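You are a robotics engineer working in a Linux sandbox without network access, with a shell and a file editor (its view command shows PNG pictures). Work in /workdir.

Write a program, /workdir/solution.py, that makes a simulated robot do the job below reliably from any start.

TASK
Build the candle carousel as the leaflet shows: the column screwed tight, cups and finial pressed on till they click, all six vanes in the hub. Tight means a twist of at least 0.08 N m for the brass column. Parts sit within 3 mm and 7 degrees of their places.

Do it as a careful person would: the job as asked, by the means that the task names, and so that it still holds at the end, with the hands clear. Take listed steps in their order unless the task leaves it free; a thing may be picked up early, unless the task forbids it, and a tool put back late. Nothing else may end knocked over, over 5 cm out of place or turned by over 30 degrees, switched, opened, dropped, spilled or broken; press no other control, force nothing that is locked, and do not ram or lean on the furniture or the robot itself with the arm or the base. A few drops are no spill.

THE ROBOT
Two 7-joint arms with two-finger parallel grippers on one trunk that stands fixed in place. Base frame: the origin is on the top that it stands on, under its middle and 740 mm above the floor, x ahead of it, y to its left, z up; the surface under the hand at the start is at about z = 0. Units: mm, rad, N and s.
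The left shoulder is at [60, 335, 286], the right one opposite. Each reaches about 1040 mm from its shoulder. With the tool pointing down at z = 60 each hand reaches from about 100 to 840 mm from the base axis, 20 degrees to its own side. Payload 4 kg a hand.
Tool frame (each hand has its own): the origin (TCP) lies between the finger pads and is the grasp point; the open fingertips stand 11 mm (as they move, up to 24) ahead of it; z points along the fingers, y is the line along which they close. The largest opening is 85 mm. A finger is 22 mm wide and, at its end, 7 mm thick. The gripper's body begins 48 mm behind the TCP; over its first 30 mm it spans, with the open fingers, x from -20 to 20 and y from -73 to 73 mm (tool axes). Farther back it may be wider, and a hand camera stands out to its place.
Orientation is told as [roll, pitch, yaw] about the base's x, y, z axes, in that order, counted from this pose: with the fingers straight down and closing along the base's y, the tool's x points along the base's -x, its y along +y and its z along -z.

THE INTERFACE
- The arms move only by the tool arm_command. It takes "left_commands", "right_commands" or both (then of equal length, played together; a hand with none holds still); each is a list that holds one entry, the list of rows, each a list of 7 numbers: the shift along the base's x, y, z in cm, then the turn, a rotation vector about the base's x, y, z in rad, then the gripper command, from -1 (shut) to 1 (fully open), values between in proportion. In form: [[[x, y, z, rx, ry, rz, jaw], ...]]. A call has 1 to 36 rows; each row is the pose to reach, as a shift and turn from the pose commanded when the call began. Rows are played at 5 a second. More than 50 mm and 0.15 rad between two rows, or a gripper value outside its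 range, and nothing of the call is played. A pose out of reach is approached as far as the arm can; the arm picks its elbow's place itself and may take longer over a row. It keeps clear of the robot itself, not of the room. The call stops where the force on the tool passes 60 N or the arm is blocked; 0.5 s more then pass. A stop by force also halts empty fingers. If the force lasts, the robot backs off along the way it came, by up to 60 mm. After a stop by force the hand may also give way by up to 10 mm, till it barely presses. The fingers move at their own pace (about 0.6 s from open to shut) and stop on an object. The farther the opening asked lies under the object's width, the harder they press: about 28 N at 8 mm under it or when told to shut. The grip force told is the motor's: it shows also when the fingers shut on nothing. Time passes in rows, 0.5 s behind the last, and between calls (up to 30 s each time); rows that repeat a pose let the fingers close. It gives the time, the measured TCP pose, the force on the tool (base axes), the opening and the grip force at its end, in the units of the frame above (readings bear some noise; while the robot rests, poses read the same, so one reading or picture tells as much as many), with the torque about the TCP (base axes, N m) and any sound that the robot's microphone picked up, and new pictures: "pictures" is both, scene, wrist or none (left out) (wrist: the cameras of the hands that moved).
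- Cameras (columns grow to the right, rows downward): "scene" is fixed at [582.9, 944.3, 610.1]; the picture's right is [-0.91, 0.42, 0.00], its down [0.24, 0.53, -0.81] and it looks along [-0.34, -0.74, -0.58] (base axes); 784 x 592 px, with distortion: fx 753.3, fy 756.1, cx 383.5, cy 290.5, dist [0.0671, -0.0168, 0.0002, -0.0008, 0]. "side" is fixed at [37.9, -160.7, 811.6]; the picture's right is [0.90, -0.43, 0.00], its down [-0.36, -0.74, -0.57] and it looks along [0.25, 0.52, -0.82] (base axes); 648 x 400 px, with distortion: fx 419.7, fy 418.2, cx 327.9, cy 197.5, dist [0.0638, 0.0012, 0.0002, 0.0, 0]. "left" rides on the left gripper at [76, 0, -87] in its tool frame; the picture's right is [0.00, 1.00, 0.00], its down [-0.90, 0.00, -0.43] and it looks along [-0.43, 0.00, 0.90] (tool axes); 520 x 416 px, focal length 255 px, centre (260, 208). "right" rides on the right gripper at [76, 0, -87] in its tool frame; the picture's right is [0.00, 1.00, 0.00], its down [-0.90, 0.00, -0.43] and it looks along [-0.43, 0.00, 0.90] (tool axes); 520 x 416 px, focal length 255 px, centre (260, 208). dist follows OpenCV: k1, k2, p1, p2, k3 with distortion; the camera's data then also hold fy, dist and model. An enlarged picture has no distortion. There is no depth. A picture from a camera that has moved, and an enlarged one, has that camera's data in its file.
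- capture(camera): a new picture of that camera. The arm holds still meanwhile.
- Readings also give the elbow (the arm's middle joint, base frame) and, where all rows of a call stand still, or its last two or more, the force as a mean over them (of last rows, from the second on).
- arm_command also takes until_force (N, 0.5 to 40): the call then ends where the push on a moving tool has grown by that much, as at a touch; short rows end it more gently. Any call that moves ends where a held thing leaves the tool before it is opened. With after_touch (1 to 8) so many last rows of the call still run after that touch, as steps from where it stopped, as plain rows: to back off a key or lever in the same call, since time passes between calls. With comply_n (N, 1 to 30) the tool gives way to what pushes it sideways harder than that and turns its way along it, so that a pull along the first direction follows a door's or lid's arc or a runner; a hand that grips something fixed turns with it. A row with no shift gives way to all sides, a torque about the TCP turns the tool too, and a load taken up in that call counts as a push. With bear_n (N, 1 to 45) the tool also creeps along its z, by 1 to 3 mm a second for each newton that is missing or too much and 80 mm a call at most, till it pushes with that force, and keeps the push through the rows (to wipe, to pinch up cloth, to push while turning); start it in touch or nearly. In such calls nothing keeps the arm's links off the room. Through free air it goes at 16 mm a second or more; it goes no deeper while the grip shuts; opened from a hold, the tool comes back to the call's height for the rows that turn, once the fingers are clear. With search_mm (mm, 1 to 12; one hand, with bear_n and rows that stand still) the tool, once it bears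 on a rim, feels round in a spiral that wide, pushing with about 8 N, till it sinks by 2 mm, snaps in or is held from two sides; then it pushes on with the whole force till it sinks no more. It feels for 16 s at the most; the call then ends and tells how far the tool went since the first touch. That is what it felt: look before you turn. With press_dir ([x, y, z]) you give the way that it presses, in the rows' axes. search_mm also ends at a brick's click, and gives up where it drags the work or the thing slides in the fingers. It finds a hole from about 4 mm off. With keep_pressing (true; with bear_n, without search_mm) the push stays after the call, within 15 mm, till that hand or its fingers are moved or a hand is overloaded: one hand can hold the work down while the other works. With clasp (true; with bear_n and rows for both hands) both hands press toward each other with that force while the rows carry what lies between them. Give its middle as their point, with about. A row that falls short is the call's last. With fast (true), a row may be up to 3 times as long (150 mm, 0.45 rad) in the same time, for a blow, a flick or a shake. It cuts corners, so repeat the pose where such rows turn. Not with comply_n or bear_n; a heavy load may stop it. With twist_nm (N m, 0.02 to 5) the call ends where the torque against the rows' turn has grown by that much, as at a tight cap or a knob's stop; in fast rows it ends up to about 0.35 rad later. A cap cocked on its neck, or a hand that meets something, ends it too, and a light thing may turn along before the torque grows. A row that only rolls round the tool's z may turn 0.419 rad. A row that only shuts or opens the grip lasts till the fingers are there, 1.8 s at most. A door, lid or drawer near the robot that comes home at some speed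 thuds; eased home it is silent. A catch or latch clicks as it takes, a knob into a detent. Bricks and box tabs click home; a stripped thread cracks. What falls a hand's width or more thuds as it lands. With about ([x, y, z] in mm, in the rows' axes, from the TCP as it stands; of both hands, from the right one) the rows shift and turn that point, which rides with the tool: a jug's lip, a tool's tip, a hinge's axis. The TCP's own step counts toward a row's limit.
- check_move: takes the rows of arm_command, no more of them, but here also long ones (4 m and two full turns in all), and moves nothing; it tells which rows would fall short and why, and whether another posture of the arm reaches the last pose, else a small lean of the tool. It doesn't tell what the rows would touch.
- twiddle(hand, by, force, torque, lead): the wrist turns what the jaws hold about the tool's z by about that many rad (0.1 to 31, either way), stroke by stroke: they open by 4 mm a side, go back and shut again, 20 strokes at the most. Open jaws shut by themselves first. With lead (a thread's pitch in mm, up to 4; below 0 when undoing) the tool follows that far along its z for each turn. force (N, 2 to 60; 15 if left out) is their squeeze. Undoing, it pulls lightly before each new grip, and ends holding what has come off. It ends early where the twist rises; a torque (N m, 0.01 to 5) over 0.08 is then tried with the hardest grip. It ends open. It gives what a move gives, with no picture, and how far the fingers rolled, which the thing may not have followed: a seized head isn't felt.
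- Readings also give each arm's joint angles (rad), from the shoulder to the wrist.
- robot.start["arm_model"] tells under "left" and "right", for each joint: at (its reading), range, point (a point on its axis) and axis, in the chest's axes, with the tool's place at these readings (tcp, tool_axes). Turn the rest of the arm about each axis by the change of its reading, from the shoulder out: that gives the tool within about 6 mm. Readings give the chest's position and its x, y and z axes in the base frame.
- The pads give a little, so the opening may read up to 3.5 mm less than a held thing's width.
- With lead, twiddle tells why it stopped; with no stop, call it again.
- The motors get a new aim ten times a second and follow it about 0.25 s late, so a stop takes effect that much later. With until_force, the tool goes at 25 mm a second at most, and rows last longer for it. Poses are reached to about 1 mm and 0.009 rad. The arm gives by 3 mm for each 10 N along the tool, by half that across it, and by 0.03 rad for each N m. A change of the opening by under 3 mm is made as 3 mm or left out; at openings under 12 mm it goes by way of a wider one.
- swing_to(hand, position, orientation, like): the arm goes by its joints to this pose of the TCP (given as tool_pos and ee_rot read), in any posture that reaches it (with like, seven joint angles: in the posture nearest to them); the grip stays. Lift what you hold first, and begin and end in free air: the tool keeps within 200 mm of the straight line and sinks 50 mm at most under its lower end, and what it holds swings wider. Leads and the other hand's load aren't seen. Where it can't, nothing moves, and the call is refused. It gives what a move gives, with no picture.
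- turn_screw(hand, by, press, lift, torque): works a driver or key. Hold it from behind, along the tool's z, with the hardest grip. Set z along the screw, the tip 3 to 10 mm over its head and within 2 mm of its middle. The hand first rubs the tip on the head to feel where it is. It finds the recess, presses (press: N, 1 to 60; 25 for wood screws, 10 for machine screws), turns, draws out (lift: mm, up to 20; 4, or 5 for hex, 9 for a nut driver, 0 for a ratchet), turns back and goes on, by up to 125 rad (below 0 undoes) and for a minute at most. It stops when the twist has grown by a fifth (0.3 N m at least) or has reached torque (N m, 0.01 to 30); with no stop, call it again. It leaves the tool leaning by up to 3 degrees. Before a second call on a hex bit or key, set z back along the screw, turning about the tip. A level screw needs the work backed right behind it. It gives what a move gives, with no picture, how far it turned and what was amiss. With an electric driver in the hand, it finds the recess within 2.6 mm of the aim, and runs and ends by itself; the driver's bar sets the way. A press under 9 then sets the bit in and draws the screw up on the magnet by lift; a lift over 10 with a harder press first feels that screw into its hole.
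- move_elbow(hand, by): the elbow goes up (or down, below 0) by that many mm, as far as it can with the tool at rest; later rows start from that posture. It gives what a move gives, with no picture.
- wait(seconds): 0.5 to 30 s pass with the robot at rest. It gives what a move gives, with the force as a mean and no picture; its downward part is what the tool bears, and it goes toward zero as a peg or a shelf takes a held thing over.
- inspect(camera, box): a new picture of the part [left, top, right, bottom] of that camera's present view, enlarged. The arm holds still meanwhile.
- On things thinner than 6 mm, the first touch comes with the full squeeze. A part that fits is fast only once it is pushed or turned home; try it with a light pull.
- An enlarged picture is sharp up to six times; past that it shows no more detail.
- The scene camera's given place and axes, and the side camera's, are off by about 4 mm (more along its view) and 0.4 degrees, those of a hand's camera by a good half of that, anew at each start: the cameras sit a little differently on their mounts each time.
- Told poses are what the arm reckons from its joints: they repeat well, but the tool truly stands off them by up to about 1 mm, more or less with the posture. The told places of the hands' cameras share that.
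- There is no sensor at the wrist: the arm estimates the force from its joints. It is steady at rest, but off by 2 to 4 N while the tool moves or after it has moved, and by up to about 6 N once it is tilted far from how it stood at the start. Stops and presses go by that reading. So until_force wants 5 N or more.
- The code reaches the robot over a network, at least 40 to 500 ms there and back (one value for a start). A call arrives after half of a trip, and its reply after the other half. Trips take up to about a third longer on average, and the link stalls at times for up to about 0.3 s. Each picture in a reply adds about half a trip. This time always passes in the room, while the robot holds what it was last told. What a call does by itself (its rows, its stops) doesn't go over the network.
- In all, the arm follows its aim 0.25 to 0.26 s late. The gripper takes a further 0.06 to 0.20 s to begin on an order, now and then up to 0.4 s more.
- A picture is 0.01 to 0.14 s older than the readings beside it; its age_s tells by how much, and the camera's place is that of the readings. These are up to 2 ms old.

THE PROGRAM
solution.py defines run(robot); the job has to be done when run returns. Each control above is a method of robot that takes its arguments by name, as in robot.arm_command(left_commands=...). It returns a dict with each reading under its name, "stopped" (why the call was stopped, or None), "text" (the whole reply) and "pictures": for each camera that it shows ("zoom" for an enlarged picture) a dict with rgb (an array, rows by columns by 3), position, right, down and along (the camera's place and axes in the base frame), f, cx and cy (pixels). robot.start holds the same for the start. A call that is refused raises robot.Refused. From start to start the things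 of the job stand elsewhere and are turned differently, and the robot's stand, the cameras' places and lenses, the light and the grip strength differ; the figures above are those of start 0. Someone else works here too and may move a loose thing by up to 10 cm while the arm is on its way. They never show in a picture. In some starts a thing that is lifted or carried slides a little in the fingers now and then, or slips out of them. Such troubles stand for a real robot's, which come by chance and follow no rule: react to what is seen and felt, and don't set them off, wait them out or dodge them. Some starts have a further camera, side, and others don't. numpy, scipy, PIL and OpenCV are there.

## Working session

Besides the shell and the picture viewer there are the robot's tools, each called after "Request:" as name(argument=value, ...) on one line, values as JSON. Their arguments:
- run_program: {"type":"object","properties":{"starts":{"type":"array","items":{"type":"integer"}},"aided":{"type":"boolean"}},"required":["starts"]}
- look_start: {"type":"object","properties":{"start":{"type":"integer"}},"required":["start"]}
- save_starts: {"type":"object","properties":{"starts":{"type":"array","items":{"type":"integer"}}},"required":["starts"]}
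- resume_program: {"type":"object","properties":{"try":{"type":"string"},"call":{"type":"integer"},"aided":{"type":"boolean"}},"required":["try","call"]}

Start 0 reads:
clock: 0.0
left_tool_pos: [421.8, 453.4, 311.1]
left_ee_rot: [0.0, 0.0, 0.0]
left_ft_force: [0.0, 0.0, 0.0]
left_wrist_torque: [0.0, 0.0, 0.0]
left_opening: 85.2
left_grip_force: 0.2
left_joint angles: [0.091, 0.192, 0.518, 1.653, -0.098, 1.323, -2.698]
left_elbow: [144.0, 329.1, 697.9]
right_tool_pos: [370.0, 68.2, 332.0]
right_ee_rot: [0.0, 0.0, 0.0]
right_ft_force: [0.0, 0.0, 0.0]
right_wrist_torque: [0.0, 0.0, 0.0]
right_opening: 85.2
right_grip_force: 0.0
right_joint angles: [0.929, 0.469, 0.038, 1.164, -0.017, 1.508, 2.248]
right_elbow: [178.1, -181.0, 660.9]
chest position: [-0.1, -0.1, 285.6]
chest axes: [[1.0, 0.0, 0.0], [0.0, 1.0, 0.0], [0.0, 0.0, 1.0]]
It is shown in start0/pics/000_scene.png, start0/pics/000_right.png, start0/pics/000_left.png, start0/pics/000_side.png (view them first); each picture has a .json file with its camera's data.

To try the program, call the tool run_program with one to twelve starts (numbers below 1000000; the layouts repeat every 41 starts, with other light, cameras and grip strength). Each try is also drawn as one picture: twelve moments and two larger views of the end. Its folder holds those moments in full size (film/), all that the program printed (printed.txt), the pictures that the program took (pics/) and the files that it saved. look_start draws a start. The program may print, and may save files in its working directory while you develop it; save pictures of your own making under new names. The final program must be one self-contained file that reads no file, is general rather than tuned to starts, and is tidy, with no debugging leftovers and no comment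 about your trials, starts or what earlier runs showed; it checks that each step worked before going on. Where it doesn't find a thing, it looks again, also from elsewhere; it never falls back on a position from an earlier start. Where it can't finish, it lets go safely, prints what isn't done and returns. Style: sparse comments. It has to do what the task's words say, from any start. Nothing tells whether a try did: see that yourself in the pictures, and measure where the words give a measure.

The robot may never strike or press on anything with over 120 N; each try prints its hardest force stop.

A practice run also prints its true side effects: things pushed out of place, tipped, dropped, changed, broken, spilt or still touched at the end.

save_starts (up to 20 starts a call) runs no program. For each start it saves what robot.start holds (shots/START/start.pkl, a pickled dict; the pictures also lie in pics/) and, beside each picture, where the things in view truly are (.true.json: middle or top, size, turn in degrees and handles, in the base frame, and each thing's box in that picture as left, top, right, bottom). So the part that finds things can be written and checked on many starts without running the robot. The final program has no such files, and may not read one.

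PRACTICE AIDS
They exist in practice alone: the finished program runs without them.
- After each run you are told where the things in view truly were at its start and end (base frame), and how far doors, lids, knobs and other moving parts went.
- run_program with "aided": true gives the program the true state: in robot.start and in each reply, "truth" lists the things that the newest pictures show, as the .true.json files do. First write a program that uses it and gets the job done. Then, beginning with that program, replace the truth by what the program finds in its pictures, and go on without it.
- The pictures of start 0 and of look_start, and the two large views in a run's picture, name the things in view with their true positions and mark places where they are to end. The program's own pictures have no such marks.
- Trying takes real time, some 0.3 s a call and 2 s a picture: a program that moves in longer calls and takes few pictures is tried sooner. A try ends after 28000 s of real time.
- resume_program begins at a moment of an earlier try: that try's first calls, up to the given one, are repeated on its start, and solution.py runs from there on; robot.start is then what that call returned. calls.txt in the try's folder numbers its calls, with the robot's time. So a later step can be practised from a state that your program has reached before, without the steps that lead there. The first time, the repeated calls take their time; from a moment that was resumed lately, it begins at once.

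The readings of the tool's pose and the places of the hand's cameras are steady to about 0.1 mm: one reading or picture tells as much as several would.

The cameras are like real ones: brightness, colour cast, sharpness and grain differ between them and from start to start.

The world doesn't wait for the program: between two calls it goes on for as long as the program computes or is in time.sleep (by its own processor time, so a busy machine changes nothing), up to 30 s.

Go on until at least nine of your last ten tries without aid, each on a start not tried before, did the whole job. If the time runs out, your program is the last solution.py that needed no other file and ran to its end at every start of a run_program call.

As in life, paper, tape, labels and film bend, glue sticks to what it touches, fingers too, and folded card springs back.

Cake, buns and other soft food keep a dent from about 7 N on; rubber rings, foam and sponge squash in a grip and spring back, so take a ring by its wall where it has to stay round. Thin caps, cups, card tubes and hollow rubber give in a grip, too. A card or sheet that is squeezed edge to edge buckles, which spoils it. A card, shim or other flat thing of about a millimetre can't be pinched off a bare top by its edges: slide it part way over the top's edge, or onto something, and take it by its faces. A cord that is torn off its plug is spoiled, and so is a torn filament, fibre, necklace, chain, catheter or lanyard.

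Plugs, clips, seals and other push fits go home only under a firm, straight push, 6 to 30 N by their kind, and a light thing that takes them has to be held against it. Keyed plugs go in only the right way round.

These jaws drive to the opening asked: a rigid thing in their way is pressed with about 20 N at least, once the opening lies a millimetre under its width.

```bash
cd /workdir; ls -laR . | head -60; for f in start0/pics/*.json; do echo $f; cat $f; echo; done; nproc; free -g; python3 -c "import cv2, scipy, numpy; print(cv2.__version__, scipy.__version__, numpy.__version__)"
```

```text
.:
total 16
drwxr-xr-x  4 agent agent 4096 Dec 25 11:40 .
drwxr-xr-x 22 root  root  4096 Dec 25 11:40 ..
drwxr-xr-x  2 agent agent 4096 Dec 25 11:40 pics
drwxr-xr-x  3 agent agent 4096 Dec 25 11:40 start0

./pics:
total 8
drwxr-xr-x 2 agent agent 4096 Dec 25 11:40 .
drwxr-xr-x 4 agent agent 4096 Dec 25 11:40 ..

./start0:
total 12
drwxr-xr-x 3 agent agent 4096 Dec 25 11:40 .
drwxr-xr-x 4 agent agent 4096 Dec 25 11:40 ..
drwxr-xr-x 2 agent agent 4096 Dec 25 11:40 pics

./start0/pics:
total 1652
drwxr-xr-x 2 agent agent   4096 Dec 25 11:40 .
drwxr-xr-x 3 agent agent   4096 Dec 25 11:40 ..
-rw-r--r-- 1 agent agent    192 Jan  1  1970 000_left.json
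-rw-r--r-- 1 agent agent 274489 Jan  1  1970 000_left.png
-rw-r--r-- 1 agent agent    192 Jan  1  1970 000_right.json
-rw-r--r-- 1 agent agent 307129 Jan  1  1970 000_right.png
-rw-r--r-- 1 agent agent    271 Jan  1  1970 000_scene.json
-rw-r--r-- 1 agent agent 690563 Jan  1  1970 000_scene.png
-rw-r--r-- 1 agent agent    269 Jan  1  1970 000_side.json
-rw-r--r-- 1 agent agent 388914 Jan  1  1970 000_side.png
start0/pics/000_left.json
{"position": [346.1, 454.2, 398.3], "right": [0.002, 1.0, -0.0001], "down": [0.9026, -0.0018, 0.4303], "along": [0.4303, -0.001, -0.9026], "f": 255.2, "cx": 260.0, "cy": 208.0, "age_s": 0.042}
start0/pics/000_right.json
{"position": [294.0, 68.5, 419.1], "right": [0.0023, 1.0, 0.0004], "down": [0.9027, -0.0022, 0.4302], "along": [0.4302, -0.0006, -0.9027], "f": 255.2, "cx": 260.0, "cy": 208.0, "age_s": 0.023}
start0/pics/000_scene.json
{"position": [582.9, 944.3, 610.1], "right": [-0.9068, 0.4215, 0.0], "down": [0.2449, 0.527, -0.8138], "along": [-0.343, -0.738, -0.5811], "f": 753.3, "cx": 383.5, "cy": 290.5, "fy": 756.1, "dist": [0.0671, -0.0168, 0.0002, -0.0008, 0], "model": "radial", "age_s": 0.017}
start0/pics/000_side.json
{"position": [37.9, -160.7, 811.6], "right": [0.9008, -0.4343, 0.0], "down": [-0.3562, -0.7387, -0.5723], "along": [0.2486, 0.5155, -0.8201], "f": 419.7, "cx": 327.9, "cy": 197.5, "fy": 418.2, "dist": [0.0638, 0.0012, 0.0002, 0.0, 0], "model": "radial", "age_s": 0.027}
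2
               total        used        free      shared  buff/cache   available
Mem:               3           0           3           0           0           3
Swap:              0           0           0
4.12.0 1.16.1 2.3.5
```

View /workdir/start0/pics/000_scene.png

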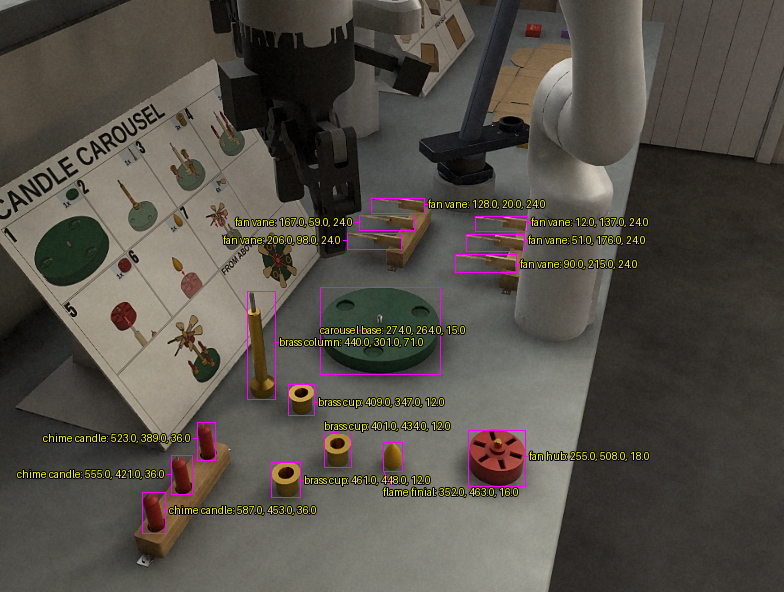

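View /workdir/start0/pics/000_right.png

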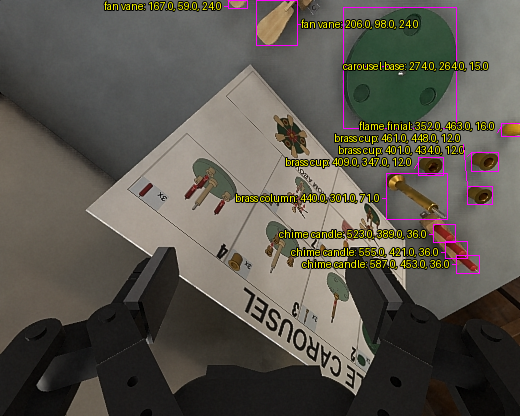

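View /workdir/start0/pics/000_left.png

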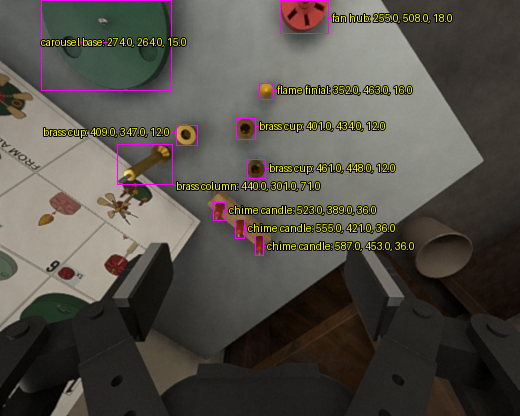

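View /workdir/start0/pics/000_side.png

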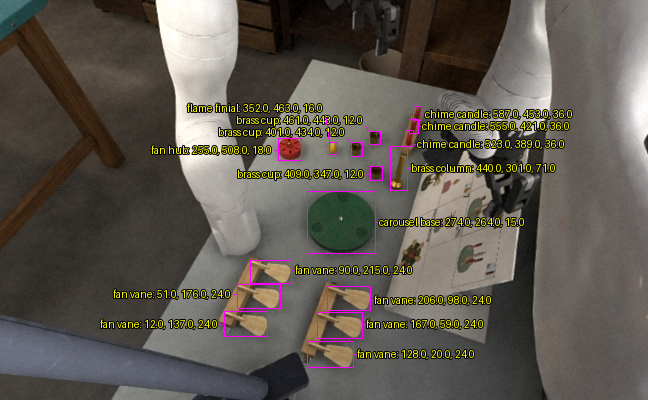

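Request:
save_starts(starts=[0,1,2,3,4,5,6,7,8,9,10,11,12,13,14,15,16,17,18,19])

```text
shots/0: start.pkl, pics/000_scene.true.json, pics/000_right.true.json, pics/000_left.true.json, pics/000_side.true.json
shots/1: start.pkl, pics/000_scene.true.json, pics/000_right.true.json, pics/000_left.true.json, pics/000_side.true.json
shots/2: start.pkl, pics/000_scene.true.json, pics/000_right.true.json, pics/000_left.true.json, pics/000_side.true.json
shots/3: start.pkl, pics/000_scene.true.json, pics/000_right.true.json, pics/000_left.true.json, pics/000_side.true.json
shots/4: start.pkl, pics/000_scene.true.json, pics/000_right.true.json, pics/000_left.true.json, pics/000_side.true.json
shots/5: start.pkl, pics/000_scene.true.json, pics/000_right.true.json, pics/000_left.true.json, pics/000_side.true.json
shots/6: start.pkl, pics/000_scene.true.json, pics/000_right.true.json, pics/000_left.true.json, pics/000_side.true.json
shots/7: start.pkl, pics/000_scene.true.json, pics/000_right.true.json, pics/000_left.true.json, pics/000_side.true.json
shots/8: start.pkl, pics/000_scene.true.json, pics/000_right.true.json, pics/000_left.true.json, pics/000_side.true.json
shots/9: start.pkl, pics/000_scene.true.json, pics/000_right.true.json, pics/000_left.true.json, pics/000_side.true.json
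shots/10: start.pkl, pics/000_scene.true.json, pics/000_right.true.json, pics/000_left.true.json, pics/000_side.true.json
shots/11: start.pkl, pics/000_scene.true.json, pics/000_right.true.json, pics/000_left.true.json, pics/000_side.true.json
shots/12: start.pkl, pics/000_scene.true.json, pics/000_right.true.json, pics/000_left.true.json, pics/000_side.true.json
shots/13: start.pkl, pics/000_scene.true.json, pics/000_right.true.json, pics/000_left.true.json, pics/000_side.true.json
shots/14: start.pkl, pics/000_scene.true.json, pics/000_right.true.json, pics/000_left.true.json, pics/000_side.true.json
shots/15: start.pkl, pics/000_scene.true.json, pics/000_right.true.json, pics/000_left.true.json, pics/000_side.true.json
start 16: the simulator could not run this start; take another
shots/17: start.pkl, pics/000_scene.true.json, pics/000_right.true.json, pics/000_left.true.json, pics/000_side.true.json
shots/18: start.pkl, pics/000_scene.true.json, pics/000_right.true.json, pics/000_left.true.json, pics/000_side.true.json
shots/19: start.pkl, pics/000_scene.true.json, pics/000_right.true.json, pics/000_left.true.json, pics/000_side.true.json
```

Request:
look_start(start=1)

```text
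clock: 0.0
left_tool_pos: [456.8, 536.7, 323.5]
left_ee_rot: [0.0, 0.0, 0.0]
left_ft_force: [0.0, 0.0, 0.0]
left_wrist_torque: [0.0, 0.0, 0.0]
left_opening: 85.0
left_grip_force: 0.1
left_joint angles: [-0.005, 0.374, 0.71, 1.419, -0.243, 1.438, -2.428]
left_elbow: [217.1, 338.1, 676.1]
right_tool_pos: [371.9, 59.5, 243.2]
right_ee_rot: [0.0, 0.0, 0.0]
right_ft_force: [0.0, 0.0, 0.0]
right_wrist_torque: [0.0, 0.0, 0.0]
right_opening: 85.0
right_grip_force: 0.0
right_joint angles: [0.89, 0.501, -0.005, 1.401, 0.002, 1.239, 2.246]
right_elbow: [191.1, -176.1, 655.1]
chest position: [0.1, -0.0, 285.9]
chest axes: [[1.0, 0.0004, 0.0], [-0.0004, 1.0, 0.0], [0.0, 0.0, 1.0]]
pictures: runs/002_start1/pics/000_scene.png, runs/002_start1/pics/000_right.png, runs/002_start1/pics/000_left.png, runs/002_start1/pics/000_side.png
```

```bash
cd /workdir; ls -R shots/0; cat shots/0/pics/000_scene.true.json; python3 -c "
import pickle
d=pickle.load(open('shots/0/start.pkl','rb'))
for k,v in d.items():
    if k!='pictures': print(k,':',v)
for k,v in d['pictures'].items(): print(k,{a:b for a,b in v.items() if a!='rgb'})
"
```

```text
shots/0:
pics
start.pkl

shots/0/pics:
000_left.json
000_left.png
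000_left.true.json
000_right.json
000_right.png
000_right.true.json
000_scene.json
000_scene.png
000_scene.true.json
000_side.json
000_side.png
000_side.true.json
{"time_s": 0.0, "things": [{"name": "carousel base", "centre": [274.0, 264.0, 15.0], "size": [150.0, 150.0, 30.0], "yaw": -153.0, "tilt": 0, "foot_top_z": [0.0, 30.0], "box": [320, 287, 440, 374]}, {"name": "chime candle", "centre": [587.0, 453.0, 36.0], "size": [13.0, 13.0, 62.0], "yaw": -135.0, "tilt": 0, "foot_top_z": [5.0, 67.0], "box": [142, 492, 165, 533]}, {"name": "chime candle", "centre": [555.0, 421.0, 36.0], "size": [13.0, 13.0, 62.0], "yaw": -135.0, "tilt": 0, "foot_top_z": [5.0, 67.0], "box": [171, 455, 192, 494]}, {"name": "chime candle", "centre": [523.0, 389.0, 36.0], "size": [13.0, 13.0, 62.0], "yaw": -135.0, "tilt": 0, "foot_top_z": [5.0, 67.0], "box": [197, 422, 215, 460]}, {"name": "fan hub", "centre": [255.0, 508.0, 18.0], "size": [56.0, 56.0, 35.0], "yaw": -108.0, "tilt": 0, "foot_top_z": [0.0, 35.0], "box": [468, 430, 525, 486]}, {"name": "fan vane", "centre": [90.0, 215.0, 24.0], "size": [84.0, 32.0, 35.0], "yaw": -45.0, "tilt": 2, "foot_top_z": [5.0, 43.0], "box": [455, 254, 516, 272]}, {"name": "fan vane", "centre": [51.0, 176.0, 24.0], "size": [84.0, 32.0, 35.0], "yaw": -45.0, "tilt": 2, "foot_top_z": [5.0, 43.0], "box": [466, 234, 524, 251]}, {"name": "fan vane", "centre": [12.0, 137.0, 24.0], "size": [84.0, 32.0, 35.0], "yaw": -45.0, "tilt": 2, "foot_top_z": [5.0, 43.0], "box": [475, 216, 527, 231]}, {"name": "fan vane", "centre": [206.0, 98.0, 24.0], "size": [84.0, 32.0, 35.0], "yaw": -45.0, "tilt": 2, "foot_top_z": [5.0, 43.0], "box": [347, 233, 401, 249]}, {"name": "fan vane", "centre": [167.0, 59.0, 24.0], "size": [84.0, 32.0, 35.0], "yaw": -45.0, "tilt": 2, "foot_top_z": [5.0,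 43.0], "box": [359, 215, 414, 230]}, {"name": "fan vane", "centre": [128.0, 20.0, 24.0], "size": [84.0, 32.0, 35.0], "yaw": -45.0, "tilt": 2, "foot_top_z": [5.0, 43.0], "box": [371, 198, 424, 213]}, {"name": "brass column", "centre": [440.0, 301.0, 71.0], "size": [28.0, 28.0, 141.0], "yaw": -125.0, "tilt": 0, "foot_top_z": [0.0, 141.0], "box": [247, 291, 275, 399]}, {"name": "brass cup", "centre": [401.0, 434.0, 12.0], "size": [28.0, 28.0, 24.0], "yaw": -112.0, "tilt": 0, "foot_top_z": [0.0, 24.0], "box": [324, 433, 351, 467]}, {"name": "brass cup", "centre": [409.0, 347.0, 12.0], "size": [28.0, 28.0, 24.0], "yaw": -136.0, "tilt": 0, "foot_top_z": [0.0, 24.0], "box": [288, 384, 314, 415]}, {"name": "brass cup", "centre": [461.0, 448.0, 12.0], "size": [28.0, 28.0, 24.0], "yaw": -152.0, "tilt": 0, "foot_top_z": [0.0, 24.0], "box": [271, 462, 300, 497]}, {"name": "flame finial", "centre": [352.0, 463.0, 16.0], "size": [20.0, 20.0, 32.0], "yaw": -121.0, "tilt": 0, "foot_top_z": [0.0, 32.0], "box": [383, 442, 402, 471]}]}stopped : None
text : clock: 0.0
left_tool_pos: [421.8, 453.4, 311.1]
left_ee_rot: [0.0, 0.0, 0.0]
left_ft_force: [0.0, 0.0, 0.0]
left_wrist_torque: [0.0, 0.0, 0.0]
left_opening: 85.2
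left_grip_force: 0.2
left_joint angles: [0.091, 0.192, 0.518, 1.653, -0.098, 1.323, -2.698]
left_elbow: [144.0, 329.1, 697.9]
right_tool_pos: [370.0, 68.2, 332.0]
right_ee_rot: [0.0, 0.0, 0.0]
right_ft_force: [0.0, 0.0, 0.0]
right_wrist_torque: [0.0, 0.0, 0.0]
right_opening: 85.2
right_grip_force: 0.0
right_joint angles: [0.929, 0.469, 0.038, 1.164, -0.017, 1.508, 2.248]
right_elbow: [178.1, -181.0, 660.9]
chest position: [-0.1, -0.1, 285.6]
chest axes: [[1.0, 0.0, 0.0], [0.0, 1.0, 0.0], [0.0, 0.0, 1.0]]
clock : 0.0
left_tool_pos : [421.8, 453.4, 311.1]
left_ee_rot : [0.0, 0.0, 0.0]
left_ft_force : [0.0, 0.0, 0.0]
left_wrist_torque : [0.0, 0.0, 0.0]
left_opening : 85.2
left_grip_force : 0.2
left_joint angles : [0.091, 0.192, 0.518, 1.653, -0.098, 1.323, -2.698]
left_elbow : [144.0, 329.1, 697.9]
right_tool_pos : [370.0, 68.2, 332.0]
right_ee_rot : [0.0, 0.0, 0.0]
right_ft_force : [0.0, 0.0, 0.0]
right_wrist_torque : [0.0, 0.0, 0.0]
right_opening : 85.2
right_grip_force : 0.0
right_joint angles : [0.929, 0.469, 0.038, 1.164, -0.017, 1.508, 2.248]
right_elbow : [178.1, -181.0, 660.9]
chest position : [-0.1, -0.1, 285.6]
chest axes : [[1.0, 0.0, 0.0], [0.0, 1.0, 0.0], [0.0, 0.0, 1.0]]
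arm_model : {'left': {'at': [0.09093, 0.19216, 0.51836, 1.65248, -0.09774, 1.32244, -2.69776], 'range': [[-3.05433, 3.05433], [-2.19911, 2.19911], [-3.05433, 3.05433], [0.03491, 2.53073], [-3.05433, 3.05433], [-2.04204, 2.04204], [-3.05433, 3.05433]], 'point': [[60.0, 330.0, -128.3], [60.5, 335.4, 0.0], [101.1, 338.1, 206.5], [143.7, 328.6, 412.4], [328.8, 409.5, 360.7], [421.6, 453.5, 334.7], [421.7, 453.3, 167.3]], 'axis': [[0.0, 0.0, -1.0], [0.0907, 0.9959, 0.0], [0.1902, -0.0173, 0.9816], [-0.4055, 0.9092, 0.0946], [0.8756, 0.4161, -0.2454], [-0.4292, 0.9032, 0.0], [0.0004, 0.0002, -1.0]], 'slides': [False, False, False, False, False, False, False], 'tcp': [421.8, 453.4, 25.2], 'tool_axes': [[-1.0, 0.0001, -0.0004], [0.0001, 1.0, 0.0002], [0.0004, 0.0002, -1.0]]}, 'right': {'at': [0.92869, 0.46914, 0.03875, 1.16413, -0.0178, 1.50814, 2.24816], 'range': [[-3.05433, 3.05433], [-2.19911, 2.19911], [-3.05433, 3.05433], [0.03491, 2.53073], [-3.05433, 3.05433], [-2.04204, 2.04204], [-3.05433, 3.05433]], 'point': [[60.0, -330.0, -128.3], [64.3, -333.2, 0.0], [126.4, -260.9, 187.7], [178.4, -180.7, 375.2], [303.8, -14.7, 362.2], [370.0, 67.8, 355.6], [369.9, 68.0, 188.1]], 'axis': [[0.0, 0.0, 1.0], [-0.8008, 0.5989, 0.0], [-0.2707, -0.362, -0.892], [-0.7795, 0.6261, -0.0175], [-0.6259, -0.7775, 0.0621], [-0.779, 0.6271, 0.0003], [-0.0001, -0.0006, 1.0]], 'slides': [False, False, False, False, False, False, False], 'tcp': [369.9, 68.1, 46.1], 'tool_axes': [[-1.0, 0.0004, -0.0001], [0.0004, 1.0, 0.0006], [0.0001, 0.0006, -1.0]]}}
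scene {'position': array([582.9, 944.3, 610.1]), 'right': array([-0.9068,  0.4215,  0.    ]), 'down': array([ 0.2449,  0.527 , -0.8138]), 'along': array([-0.343 , -0.738 , -0.5811]), 'f': 753.3, 'cx': 383.5, 'cy': 290.5, 'fy': 756.1, 'dist': array([ 0.0671, -0.0168,  0.0002, -0.0008,  0.    ]), 'model': 'radial', 'age_s': 0.017}
right {'position': array([294. ,  68.5, 419.1]), 'right': array([2.3e-03, 1.0e+00, 4.0e-04]), 'down': array([ 0.9027, -0.0022,  0.4302]), 'along': array([ 4.302e-01, -6.000e-04, -9.027e-01]), 'f': 255.2, 'cx': 260.0, 'cy': 208.0, 'age_s': 0.023}
left {'position': array([346.1, 454.2, 398.3]), 'right': array([ 2.e-03,  1.e+00, -1.e-04]), 'down': array([ 0.9026, -0.0018,  0.4303]), 'along': array([ 0.4303, -0.001 , -0.9026]), 'f': 255.2, 'cx': 260.0, 'cy': 208.0, 'age_s': 0.042}
side {'position': array([  37.9, -160.7,  811.6]), 'right': array([ 0.9008, -0.4343,  0.    ]), 'down': array([-0.3562, -0.7387, -0.5723]), 'along': array([ 0.2486,  0.5155, -0.8201]), 'f': 419.7, 'cx': 327.9, 'cy': 197.5, 'fy': 418.2, 'dist': array([0.0638, 0.0012, 0.0002, 0.    , 0.    ]), 'model': 'radial', 'age_s': 0.027}
```

Request:
save_starts(starts=[20,21,22,23,24,25,26,27,28,29,30,31,32,33,34,35,36,37,38,39])

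```text
shots/20: start.pkl, pics/000_scene.true.json, pics/000_right.true.json, pics/000_left.true.json, pics/000_side.true.json
shots/21: start.pkl, pics/000_scene.true.json, pics/000_right.true.json, pics/000_left.true.json, pics/000_side.true.json
shots/22: start.pkl, pics/000_scene.true.json, pics/000_right.true.json, pics/000_left.true.json, pics/000_side.true.json
shots/23: start.pkl, pics/000_scene.true.json, pics/000_right.true.json, pics/000_left.true.json, pics/000_side.true.json
shots/24: start.pkl, pics/000_scene.true.json, pics/000_right.true.json, pics/000_left.true.json, pics/000_side.true.json
shots/25: start.pkl, pics/000_scene.true.json, pics/000_right.true.json, pics/000_left.true.json, pics/000_side.true.json
shots/26: start.pkl, pics/000_scene.true.json, pics/000_right.true.json, pics/000_left.true.json, pics/000_side.true.json
shots/27: start.pkl, pics/000_scene.true.json, pics/000_right.true.json, pics/000_left.true.json, pics/000_side.true.json
shots/28: start.pkl, pics/000_scene.true.json, pics/000_right.true.json, pics/000_left.true.json, pics/000_side.true.json
shots/29: start.pkl, pics/000_scene.true.json, pics/000_right.true.json, pics/000_left.true.json, pics/000_side.true.json
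shots/30: start.pkl, pics/000_scene.true.json, pics/000_right.true.json, pics/000_left.true.json, pics/000_side.true.json
shots/31: start.pkl, pics/000_scene.true.json, pics/000_right.true.json, pics/000_left.true.json, pics/000_side.true.json
shots/32: start.pkl, pics/000_scene.true.json, pics/000_right.true.json, pics/000_left.true.json, pics/000_side.true.json
shots/33: start.pkl, pics/000_scene.true.json, pics/000_right.true.json, pics/000_left.true.json, pics/000_side.true.json
shots/34: start.pkl, pics/000_scene.true.json, pics/000_right.true.json, pics/000_left.true.json, pics/000_side.true.json
shots/35: start.pkl, pics/000_scene.true.json, pics/000_right.true.json, pics/000_left.true.json, pics/000_side.true.json
shots/36: start.pkl, pics/000_scene.true.json, pics/000_right.true.json, pics/000_left.true.json, pics/000_side.true.json
shots/37: start.pkl, pics/000_scene.true.json, pics/000_right.true.json, pics/000_left.true.json, pics/000_side.true.json
shots/38: start.pkl, pics/000_scene.true.json, pics/000_right.true.json, pics/000_left.true.json, pics/000_side.true.json
shots/39: start.pkl, pics/000_scene.true.json, pics/000_right.true.json, pics/000_left.true.json, pics/000_side.true.json
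```

```bash
cd /workdir; mkdir -p tmp; cat > mont.py <<'E'
import sys,cv2,numpy as np
def mont(files,out,cols=3,w=None,labels=None):
    ims=[]
    for i,f in enumerate(files):
        im=cv2.imread(f) if isinstance(f,str) else f.copy()
        if im is None: continue
        if w: im=cv2.resize(im,(w,int(im.shape[0]*w/im.shape[1])),interpolation=cv2.INTER_AREA if w<im.shape[1] else cv2.INTER_CUBIC)
        l=labels[i] if labels else (f[-28:] if isinstance(f,str) else '')
        cv2.putText(im,l,(4,14),0,0.45,(0,255,255),1)
        ims.append(im)
    H=max(i.shape[0] for i in ims);W=max(i.shape[1] for i in ims)
    rows=(len(ims)+cols-1)//cols
    o=np.zeros((rows*H,cols*W,3),np.uint8)
    for k,i in enumerate(ims): o[k//cols*H:k//cols*H+i.shape[0],k%cols*W:k%cols*W+i.shape[1]]=i
    cv2.imwrite(out,o)
if __name__=='__main__':
    mont(sys.argv[4:],sys.argv[1],int(sys.argv[2]),int(sys.argv[3]) or None)
E
python3 mont.py tmp/m1.png 3 640 shots/{1,2,3,4,5,6,7,8,9}/pics/000_scene.png
python3 - <<'E'
import json,glob,pickle
for s in range(40):
    try: d=pickle.load(open(f'shots/{s}/start.pkl','rb'))
    except: continue
    T={}
    for f in glob.glob(f'shots/{s}/pics/*.true.json'):
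        for t in json.load(open(f))['things']:
            T[(t['name'],tuple(t['centre']))]=t
    out={}
    for (n,c),t in T.items(): out.setdefault(n,[]).append(t)
    print(s,list(d['pictures'])[3:],[int(x) for x in d['pictures']['scene']['position']],'L',[int(x) for x in d['left_tool_pos']],'R',[int(x) for x in d['right_tool_pos']], end=' | ')
    for n in sorted(out): print(n.split()[1][:4],len(out[n]),[int(x) for x in out[n][0]['centre'][:2]],[int(x) for x in out[n][0]['size']] if s in (0,) else '',end=' ')
    print()
E
```

```text
0 ['side'] [582, 944, 610] L [421, 453, 311] R [370, 68, 332] | colu 1 [440, 301] [28, 28, 141] cup 3 [401, 434] [28, 28, 24] base 1 [274, 264] [150, 150, 30] cand 3 [587, 453] [13, 13, 62] hub 1 [255, 508] [56, 56, 35] vane 6 [90, 215] [84, 32, 35] fini 1 [352, 463] [20, 20, 32] 
1 ['side'] [-152, -237, 641] L [456, 536, 323] R [371, 59, 243] | colu 1 [454, 255]  cup 3 [454, 373]  base 1 [304, 220]  cand 3 [587, 453]  hub 1 [228, 469]  vane 6 [89, 215]  fini 1 [275, 525]  
2 ['side'] [436, 901, 741] L [456, 509, 298] R [376, 1, 306] | colu 1 [442, 295]  cup 3 [404, 361]  base 1 [253, 258]  cand 3 [587, 453]  hub 1 [247, 467]  vane 6 [90, 215]  fini 1 [318, 587]  
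3 ['side'] [789, 443, 859] L [469, 615, 260] R [376, 15, 262] | colu 1 [454, 371]  cup 3 [399, 390]  base 1 [305, 281]  cand 3 [587, 453]  hub 1 [263, 489]  vane 6 [89, 215]  fini 1 [286, 583]  
4 ['side'] [35, -314, 655] L [396, 483, 328] R [373, 50, 324] | colu 1 [460, 342]  cup 3 [286, 398]  base 1 [332, 268]  cand 3 [587, 453]  hub 1 [188, 460]  vane 6 [90, 215]  fini 1 [276, 456]  
5 ['side'] [431, 1229, 957] L [420, 506, 277] R [372, 56, 284] | colu 1 [483, 340]  cup 3 [254, 426]  base 1 [320, 250]  cand 3 [587, 453]  hub 1 [297, 480]  vane 6 [89, 215]  fini 1 [285, 555]  
6 ['side'] [778, 495, 837] L [391, 490, 330] R [374, 34, 311] | colu 1 [440, 370]  cup 3 [509, 326]  base 1 [318, 265]  cand 3 [587, 453]  hub 1 [297, 471]  vane 6 [89, 215]  fini 1 [323, 530]  
7 ['side'] [498, 1597, 1091] L [471, 563, 325] R [450, 88, 258] | colu 1 [438, 379]  cup 3 [253, 404]  base 1 [281, 255]  cand 3 [587, 453]  hub 1 [223, 484]  vane 6 [89, 215]  fini 1 [321, 544]  
8 ['side'] [404, 914, 721] L [355, 524, 340] R [375, 6, 277] | colu 1 [465, 358]  cup 3 [397, 361]  base 1 [304, 291]  cand 3 [587, 453]  hub 1 [264, 441]  vane 6 [89, 215]  fini 1 [401, 568]  
9 ['side'] [540, 1207, 938] L [369, 532, 350] R [370, 62, 248] | colu 1 [474, 300]  cup 3 [257, 416]  base 1 [281, 242]  cand 3 [587, 453]  hub 1 [196, 443]  vane 6 [89, 215]  fini 1 [399, 440]  
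10 ['side'] [727, 1284, 782] L [415, 487, 303] R [369, 71, 241] | colu 1 [471, 347]  cup 3 [264, 408]  base 1 [339, 269]  cand 3 [587, 453]  hub 1 [309, 509]  vane 6 [89, 215]  fini 1 [400, 393]  
11 ['side'] [406, 984, 624] L [450, 490, 343] R [376, 0, 311] | colu 1 [505, 322]  cup 3 [388, 375]  base 1 [290, 231]  cand 3 [587, 453]  hub 1 [213, 409]  vane 6 [90, 215]  fini 1 [347, 512]  
12 ['side'] [553, 1262, 803] L [391, 490, 312] R [374, 40, 301] | colu 1 [442, 210]  cup 3 [408, 342]  base 1 [274, 268]  cand 3 [587, 453]  hub 1 [191, 437]  vane 6 [89, 215]  fini 1 [290, 490]  
13 ['side'] [537, 1603, 1038] L [469, 491, 307] R [376, 8, 342] | colu 1 [392, 337]  cup 3 [470, 299]  base 1 [258, 245]  cand 3 [587, 453]  hub 1 [294, 477]  vane 6 [90, 215]  fini 1 [327, 553]  
14 ['side'] [793, 349, 855] L [484, 551, 291] R [376, 12, 251] | colu 1 [456, 300]  cup 3 [442, 358]  base 1 [282, 258]  cand 3 [587, 453]  hub 1 [214, 449]  vane 6 [89, 215]  fini 1 [395, 373]  
15 ['side'] [876, 437, 724] L [384, 495, 345] R [376, 7, 325] | colu 1 [452, 388]  cup 3 [232, 391]  base 1 [300, 278]  cand 3 [587, 453]  hub 1 [279, 481]  vane 6 [89, 215]  fini 1 [307, 543]  
17 ['side'] [-73, -140, 794] L [484, 616, 277] R [373, 38, 259] | colu 1 [467, 328]  cup 3 [372, 345]  base 1 [276, 250]  cand 3 [587, 453]  hub 1 [256, 503]  vane 6 [90, 215]  fini 1 [356, 396]  
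18 ['side'] [-496, 49, 1026] L [359, 556, 251] R [376, 10, 244] | colu 1 [402, 216]  cup 3 [451, 350]  base 1 [268, 292]  cand 3 [587, 453]  hub 1 [364, 462]  vane 6 [90, 215]  fini 1 [283, 552]  
19 ['side'] [-690, 74, 1403] L [456, 620, 279] R [371, 59, 303] | colu 1 [487, 364]  cup 3 [436, 313]  base 1 [285, 267]  cand 3 [587, 453]  hub 1 [219, 485]  vane 6 [89, 215]  fini 1 [278, 557]  
20 ['side'] [795, 426, 827] L [452, 601, 292] R [375, 32, 246] | colu 1 [460, 344]  cup 3 [437, 398]  base 1 [289, 302]  cand 3 [587, 453]  hub 1 [253, 507]  vane 6 [89, 215]  fini 1 [416, 576]  
21 ['side'] [349, 980, 688] L [432, 547, 302] R [371, 60, 327] | colu 1 [406, 308]  cup 3 [352, 352]  base 1 [299, 235]  cand 3 [587, 453]  hub 1 [286, 426]  vane 6 [90, 215]  fini 1 [385, 525]  
22 ['side'] [-551, -215, 848] L [369, 573, 332] R [375, 10, 240] | colu 1 [485, 312]  cup 3 [246, 411]  base 1 [323, 252]  cand 3 [587, 453]  hub 1 [328, 467]  vane 6 [89, 215]  fini 1 [501, 469]  
23 ['side'] [591, 1256, 801] L [463, 557, 270] R [376, 15, 295] | colu 1 [443, 378]  cup 3 [431, 282]  base 1 [273, 294]  cand 3 [587, 453]  hub 1 [319, 458]  vane 6 [89, 215]  fini 1 [287, 559]  
24 ['side'] [558, 958, 602] L [409, 511, 284] R [373, 43, 341] | colu 1 [362, 364]  cup 3 [414, 342]  base 1 [269, 263]  cand 3 [587, 453]  hub 1 [210, 492]  vane 6 [89, 215]  fini 1 [304, 516]  
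25 ['side'] [-51, -310, 612] L [466, 520, 321] R [371, 55, 241] | colu 1 [452, 341]  cup 3 [413, 382]  base 1 [264, 296]  cand 3 [587, 453]  hub 1 [194, 478]  vane 6 [89, 215]  fini 1 [378, 434]  
26 ['side'] [429, 997, 606] L [433, 498, 285] R [371, 56, 263] | colu 1 [455, 345]  cup 3 [393, 396]  base 1 [254, 274]  cand 3 [587, 453]  hub 1 [301, 505]  vane 6 [89, 215]  fini 1 [280, 567]  
27 ['side'] [-252, 40, 758] L [395, 517, 304] R [369, 73, 310] | colu 1 [408, 343]  cup 3 [388, 393]  base 1 [280, 267]  cand 3 [587, 453]  hub 1 [264, 476]  vane 6 [90, 215]  fini 1 [342, 428]  
28 ['side'] [605, 1204, 896] L [386, 502, 317] R [373, 39, 332] | colu 1 [468, 343]  cup 3 [402, 410]  base 1 [288, 266]  cand 3 [587, 453]  hub 1 [295, 483]  vane 6 [89, 215]  fini 1 [407, 507]  
29 ['side'] [774, 354, 842] L [383, 529, 304] R [372, 54, 344] | colu 1 [461, 406]  cup 3 [424, 354]  base 1 [255, 269]  cand 3 [587, 453]  hub 1 [308, 475]  vane 6 [89, 215]  fini 1 [390, 448]  
30 ['side'] [581, 1175, 926] L [397, 525, 342] R [374, 36, 312] | colu 1 [470, 351]  cup 3 [386, 387]  base 1 [261, 245]  cand 3 [587, 453]  hub 1 [345, 472]  vane 6 [90, 215]  fini 1 [306, 562]  
31 ['side'] [455, 1008, 575] L [350, 495, 343] R [370, 67, 335] | colu 1 [460, 352]  cup 3 [458, 271]  base 1 [279, 275]  cand 3 [587, 453]  hub 1 [305, 456]  vane 6 [89, 215]  fini 1 [416, 573]  
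32 ['side'] [-241, 173, 806] L [444, 522, 336] R [376, 6, 331] | colu 1 [467, 334]  cup 3 [450, 286]  base 1 [267, 259]  cand 3 [587, 453]  hub 1 [244, 493]  vane 6 [89, 215]  fini 1 [392, 357]  
33 ['side'] [801, 380, 847] L [403, 556, 307] R [376, 9, 345] | colu 1 [441, 241]  cup 3 [395, 426]  base 1 [285, 306]  cand 3 [587, 453]  hub 1 [258, 495]  vane 6 [89, 215]  fini 1 [374, 497]  
34 ['side'] [752, 1559, 1013] L [420, 524, 348] R [376, 2, 266] | colu 1 [447, 382]  cup 3 [369, 435]  base 1 [307, 257]  cand 3 [587, 453]  hub 1 [200, 391]  vane 6 [89, 215]  fini 1 [299, 496]  
35 ['side'] [-441, 61, 1082] L [424, 621, 261] R [370, 65, 270] | colu 1 [461, 325]  cup 3 [412, 367]  base 1 [278, 263]  cand 3 [587, 453]  hub 1 [280, 461]  vane 6 [89, 215]  fini 1 [440, 454]  
36 ['side'] [110, -177, 839] L [477, 581, 268] R [375, 21, 298] | colu 1 [472, 327]  cup 3 [401, 418]  base 1 [270, 247]  cand 3 [587, 453]  hub 1 [249, 448]  vane 6 [90, 215]  fini 1 [337, 550]  
37 ['side'] [-149, -60, 787] L [365, 511, 330] R [372, 58, 243] | colu 1 [467, 341]  cup 3 [429, 399]  base 1 [339, 239]  cand 3 [587, 453]  hub 1 [279, 453]  vane 6 [89, 215]  fini 1 [450, 539]  
38 ['side'] [248, 905, 750] L [446, 558, 333] R [371, 60, 284] | colu 1 [458, 364]  cup 3 [423, 270]  base 1 [264, 248]  cand 3 [587, 453]  hub 1 [244, 419]  vane 6 [89, 215]  fini 1 [270, 551]  
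39 ['side'] [-107, -183, 737] L [428, 618, 303] R [374, 39, 243] | colu 1 [484, 304]  cup 3 [459, 350]  base 1 [317, 269]  cand 3 [587, 453]  hub 1 [237, 402]  vane 6 [89, 215]  fini 1 [345, 533]  
```

View /workdir/tmp/m1.png

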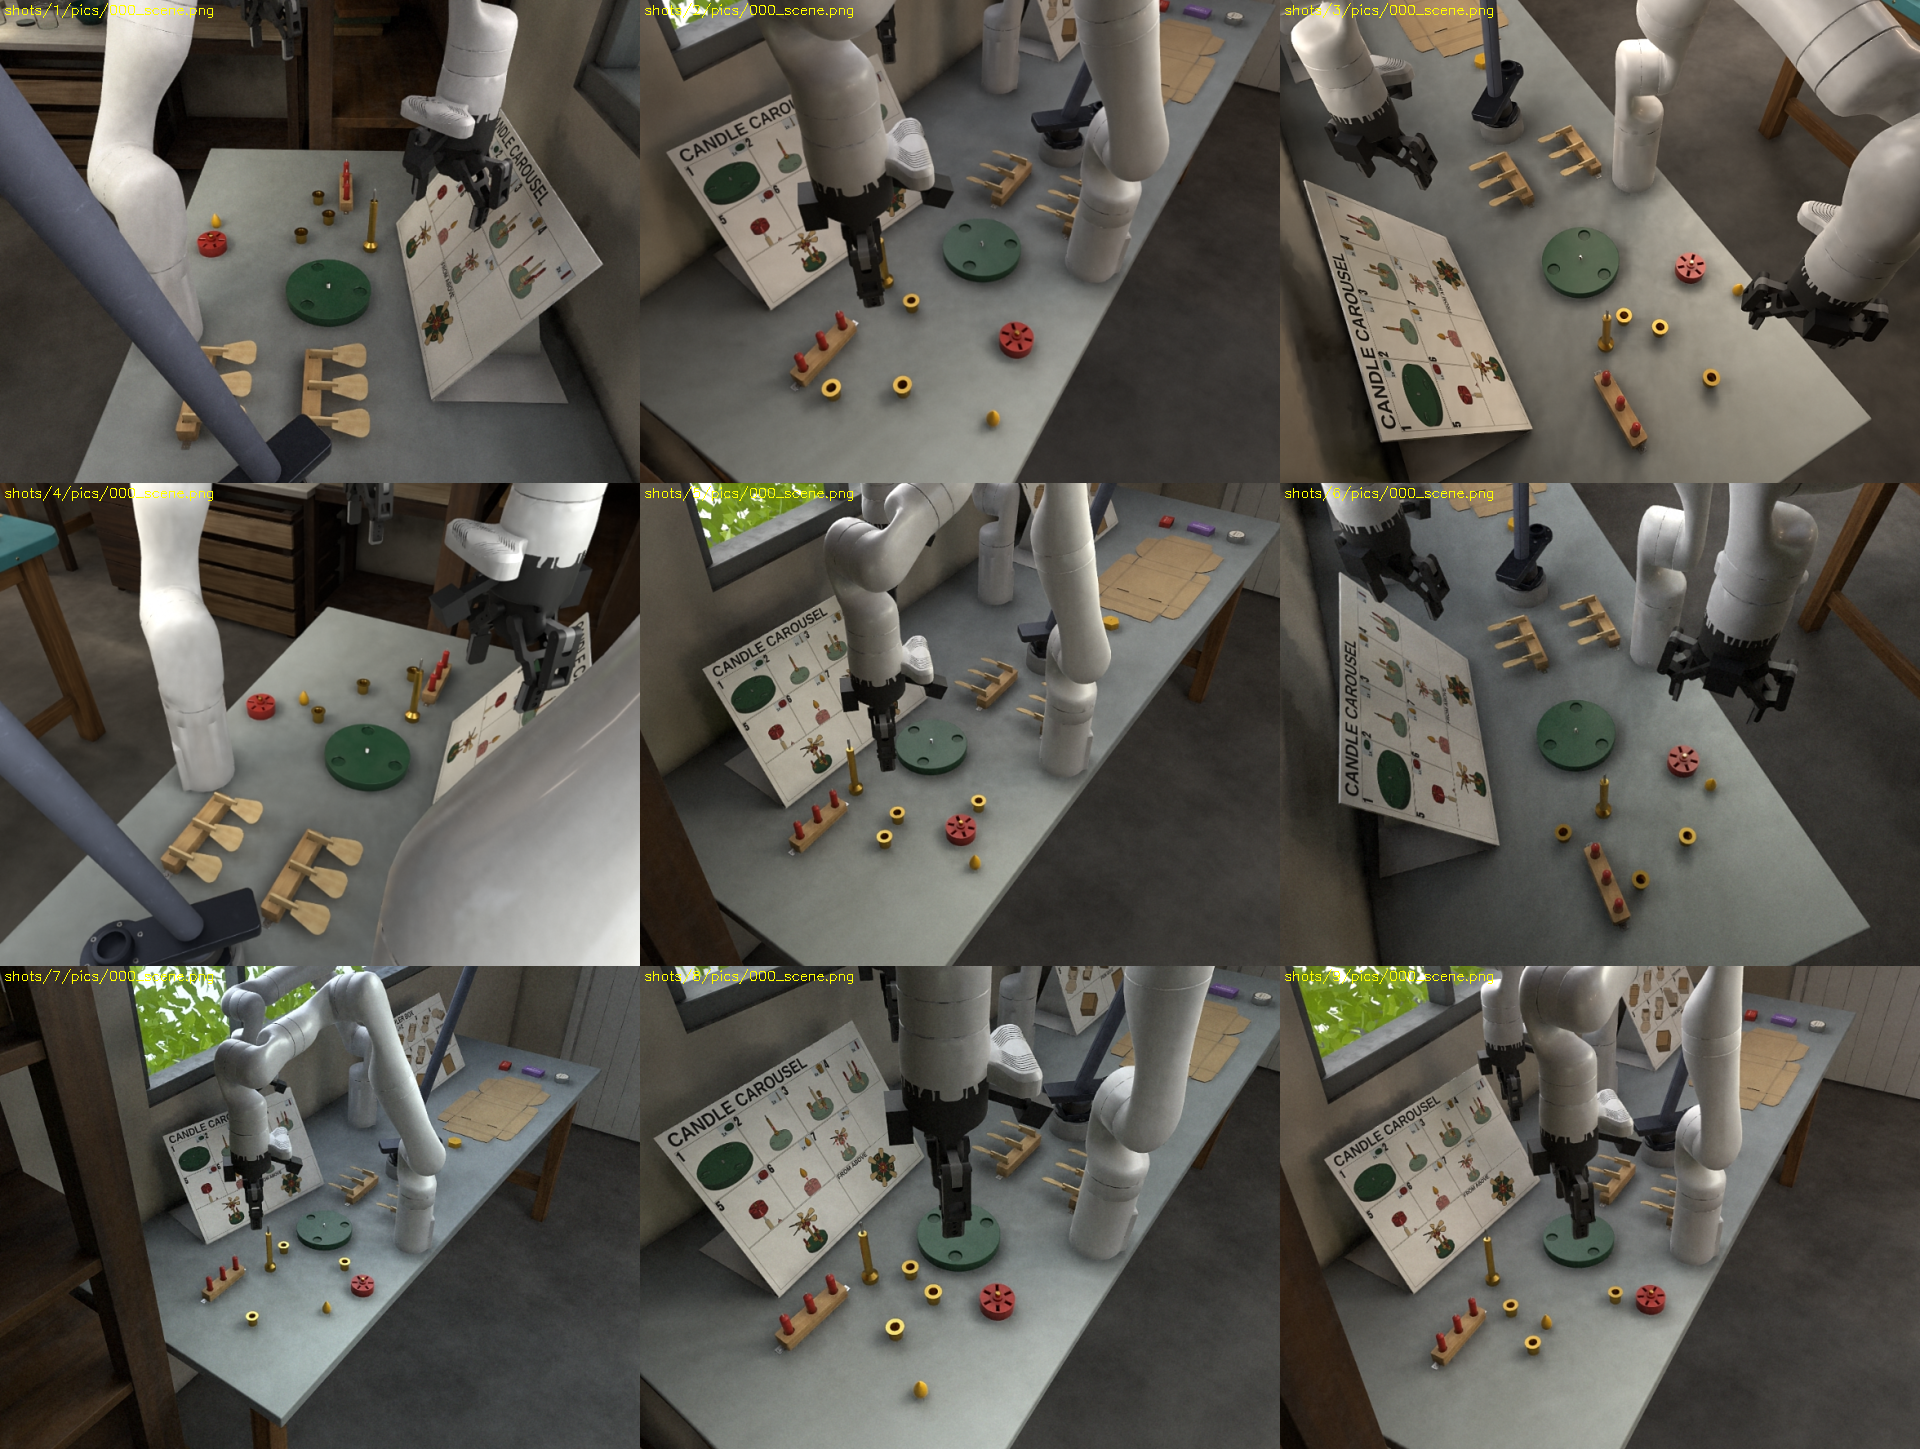

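```bash
cd /workdir; cat > solution.py <<'E'
import numpy as np, cv2, time
from scipy.spatial.transform import Rotation as Rot
R0=np.diag([-1.,1,-1])
def ori(rpy): return Rot.from_euler('xyz',rpy).as_matrix()@R0
def run(robot):
    st=robot.start
    def save(n,p): cv2.imwrite(n+'.png',p['rgb'][...,::-1])
    t=time.time()
    r=robot.inspect(camera='scene',box=[0,50,340,450]); print(r['text'],{k:v for k,v in r['pictures']['zoom'].items() if k!='rgb'},r['pictures']['zoom']['rgb'].shape, time.time()-t)
    print(r.keys())
    r=robot.inspect(camera='scene',box=[0,160,170,290])
    r=robot.inspect(camera='scene',box=[130,90,270,230])
    r=robot.inspect(camera='scene',box=[70,230,240,390])
    r=robot.inspect(camera='scene',box=[160,180,320,310])
    r=robot.inspect(camera='scene',box=[240,280,450,430])
    r=robot.inspect(camera='scene',box=[370,410,540,510])
    r=robot.inspect(camera='scene',box=[330,180,450,280])
    r=robot.inspect(camera='side',box=[210,250,390,380])
    r=robot.inspect(camera='right',box=[80,60,400,380])
    r=robot.inspect(camera='left',box=[160,0,350,190]);print(r['text'],{k:v for k,v in r['pictures']['zoom'].items() if k!='rgb'},r['pictures']['zoom']['rgb'].shape, time.time()-t)
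E
```

```text
(no output)
```

Request:
run_program(starts=[0], aided=true)

```text
start 0: the program ran to its end; ended at 5 s after 11 calls; force stops 0; side effects: none; picture: runs/004_start0/film.png
truly, at the start (base frame, mm): carousel base middle [274.0, 264.0, 15.0], turned -153.0 degrees; chime candle middle [587.0, 453.0, 36.0], turned -135.0 degrees; chime candle middle [555.0, 421.0, 36.0], turned -135.0 degrees; chime candle middle [523.0, 389.0, 36.0], turned -135.0 degrees; fan hub middle [255.0, 508.0, 18.0], turned -108.0 degrees; fan vane middle [90.0, 215.0, 24.0], turned -45.0 degrees; fan vane middle [51.0, 176.0, 24.0], turned -45.0 degrees; fan vane middle [12.0, 137.0, 24.0], turned -45.0 degrees; fan vane middle [206.0, 98.0, 24.0], turned -45.0 degrees; fan vane middle [167.0, 59.0, 24.0], turned -45.0 degrees; fan vane middle [128.0, 20.0, 24.0], turned -45.0 degrees; brass column middle [440.0, 301.0, 71.0], turned -125.0 degrees; brass cup middle [401.0, 434.0, 12.0], turned -112.0 degrees; brass cup middle [409.0, 347.0, 12.0], turned -136.0 degrees; brass cup middle [461.0, 448.0, 12.0], turned -152.0 degrees; flame finial middle [352.0, 463.0, 16.0], turned -121.0 degrees
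truly, at the end (base frame, mm): carousel base middle [274.0, 264.0, 15.0], turned -153.0 degrees; chime candle middle [587.0, 453.0, 36.0], turned -135.0 degrees; chime candle middle [555.0, 421.0, 36.0], turned -135.0 degrees; chime candle middle [523.0, 389.0, 36.0], turned -135.0 degrees; fan hub middle [255.0, 508.0, 18.0], turned -108.0 degrees; fan vane middle [90.0, 215.0, 24.0], turned -45.0 degrees; fan vane middle [51.0, 176.0, 24.0], turned -45.0 degrees; fan vane middle [12.0, 137.0, 24.0], turned -45.0 degrees; fan vane middle [206.0, 98.0, 24.0], turned -45.0 degrees; fan vane middle [167.0, 59.0, 24.0], turned -45.0 degrees; fan vane middle [128.0, 20.0, 24.0], turned -45.0 degrees; brass column middle [440.0, 301.0, 71.0], turned -125.0 degrees; brass cup middle [401.0, 434.0, 12.0], turned -112.0 degrees; brass cup middle [409.0, 347.0, 12.0], turned -136.0 degrees; brass cup middle [461.0, 448.0, 12.0], turned -152.0 degrees; flame finial middle [352.0, 463.0, 16.0], turned -121.0 degrees
1.49 times; it has an f, cx and cy of its own {'position': array([582.9, 944.3, 610.1]), 'right': array([-0.9068,  0.4215,  0.    ]), 'down': array([ 0.2449,  0.527 , -0.8138]), 'along': array([-0.343 , -0.738 , -0.5811]), 'f': 1123.6, 'cx': 591.4, 'cy': 354.9, 'age_s': 0.04} (591, 784, 3) 1.6151585578918457
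dict_keys(['stopped', 'text', '1.49 times; it has an f, cx and cy of its own', 'truth', 'pictures'])
2.19 times; it has an f, cx and cy of its own {'position': array([346.1, 454.2, 398.3]), 'right': array([ 2.e-03,  1.e+00, -1.e-04]), 'down': array([ 0.9026, -0.0018,  0.4303]), 'along': array([ 0.4303, -0.001 , -0.9026]), 'f': 558.7, 'cx': 270.9, 'cy': 455.4, 'age_s': 0.038} (416, 520, 3) 13.407168865203857
```

```bash
cd /workdir; ls runs/004_start0 runs/004_start0/pics; cat runs/004_start0/calls.txt; cd runs/004_start0/pics; python3 /workdir/mont.py /workdir/tmp/m1.png 2 0 00[2-5]*zoom*.png;  python3 /workdir/mont.py /workdir/tmp/m2.png 2 0 00[6-9]*zoom*.png
```

```text
runs/004_start0:
calls.txt
film
film.png
pics
printed.txt
solution.py

runs/004_start0/pics:
000_left.json
000_left.png
000_right.json
000_right.png
000_scene.json
000_scene.png
000_side.json
000_side.png
001_zoom.json
001_zoom.png
002_zoom.json
002_zoom.png
003_zoom.json
003_zoom.png
004_zoom.json
004_zoom.png
005_zoom.json
005_zoom.png
006_zoom.json
006_zoom.png
007_zoom.json
007_zoom.png
008_zoom.json
008_zoom.png
009_zoom.json
009_zoom.png
010_zoom.json
010_zoom.png
011_zoom.json
011_zoom.png
1 0.2 s inspect
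2 0.7 s inspect
3 1.1 s inspect
4 1.6 s inspect
5 2.1 s inspect
6 2.5 s inspect
7 2.9 s inspect
8 3.4 s inspect
9 3.8 s inspect
10 4.3 s inspect
11 4.7 s inspect
```

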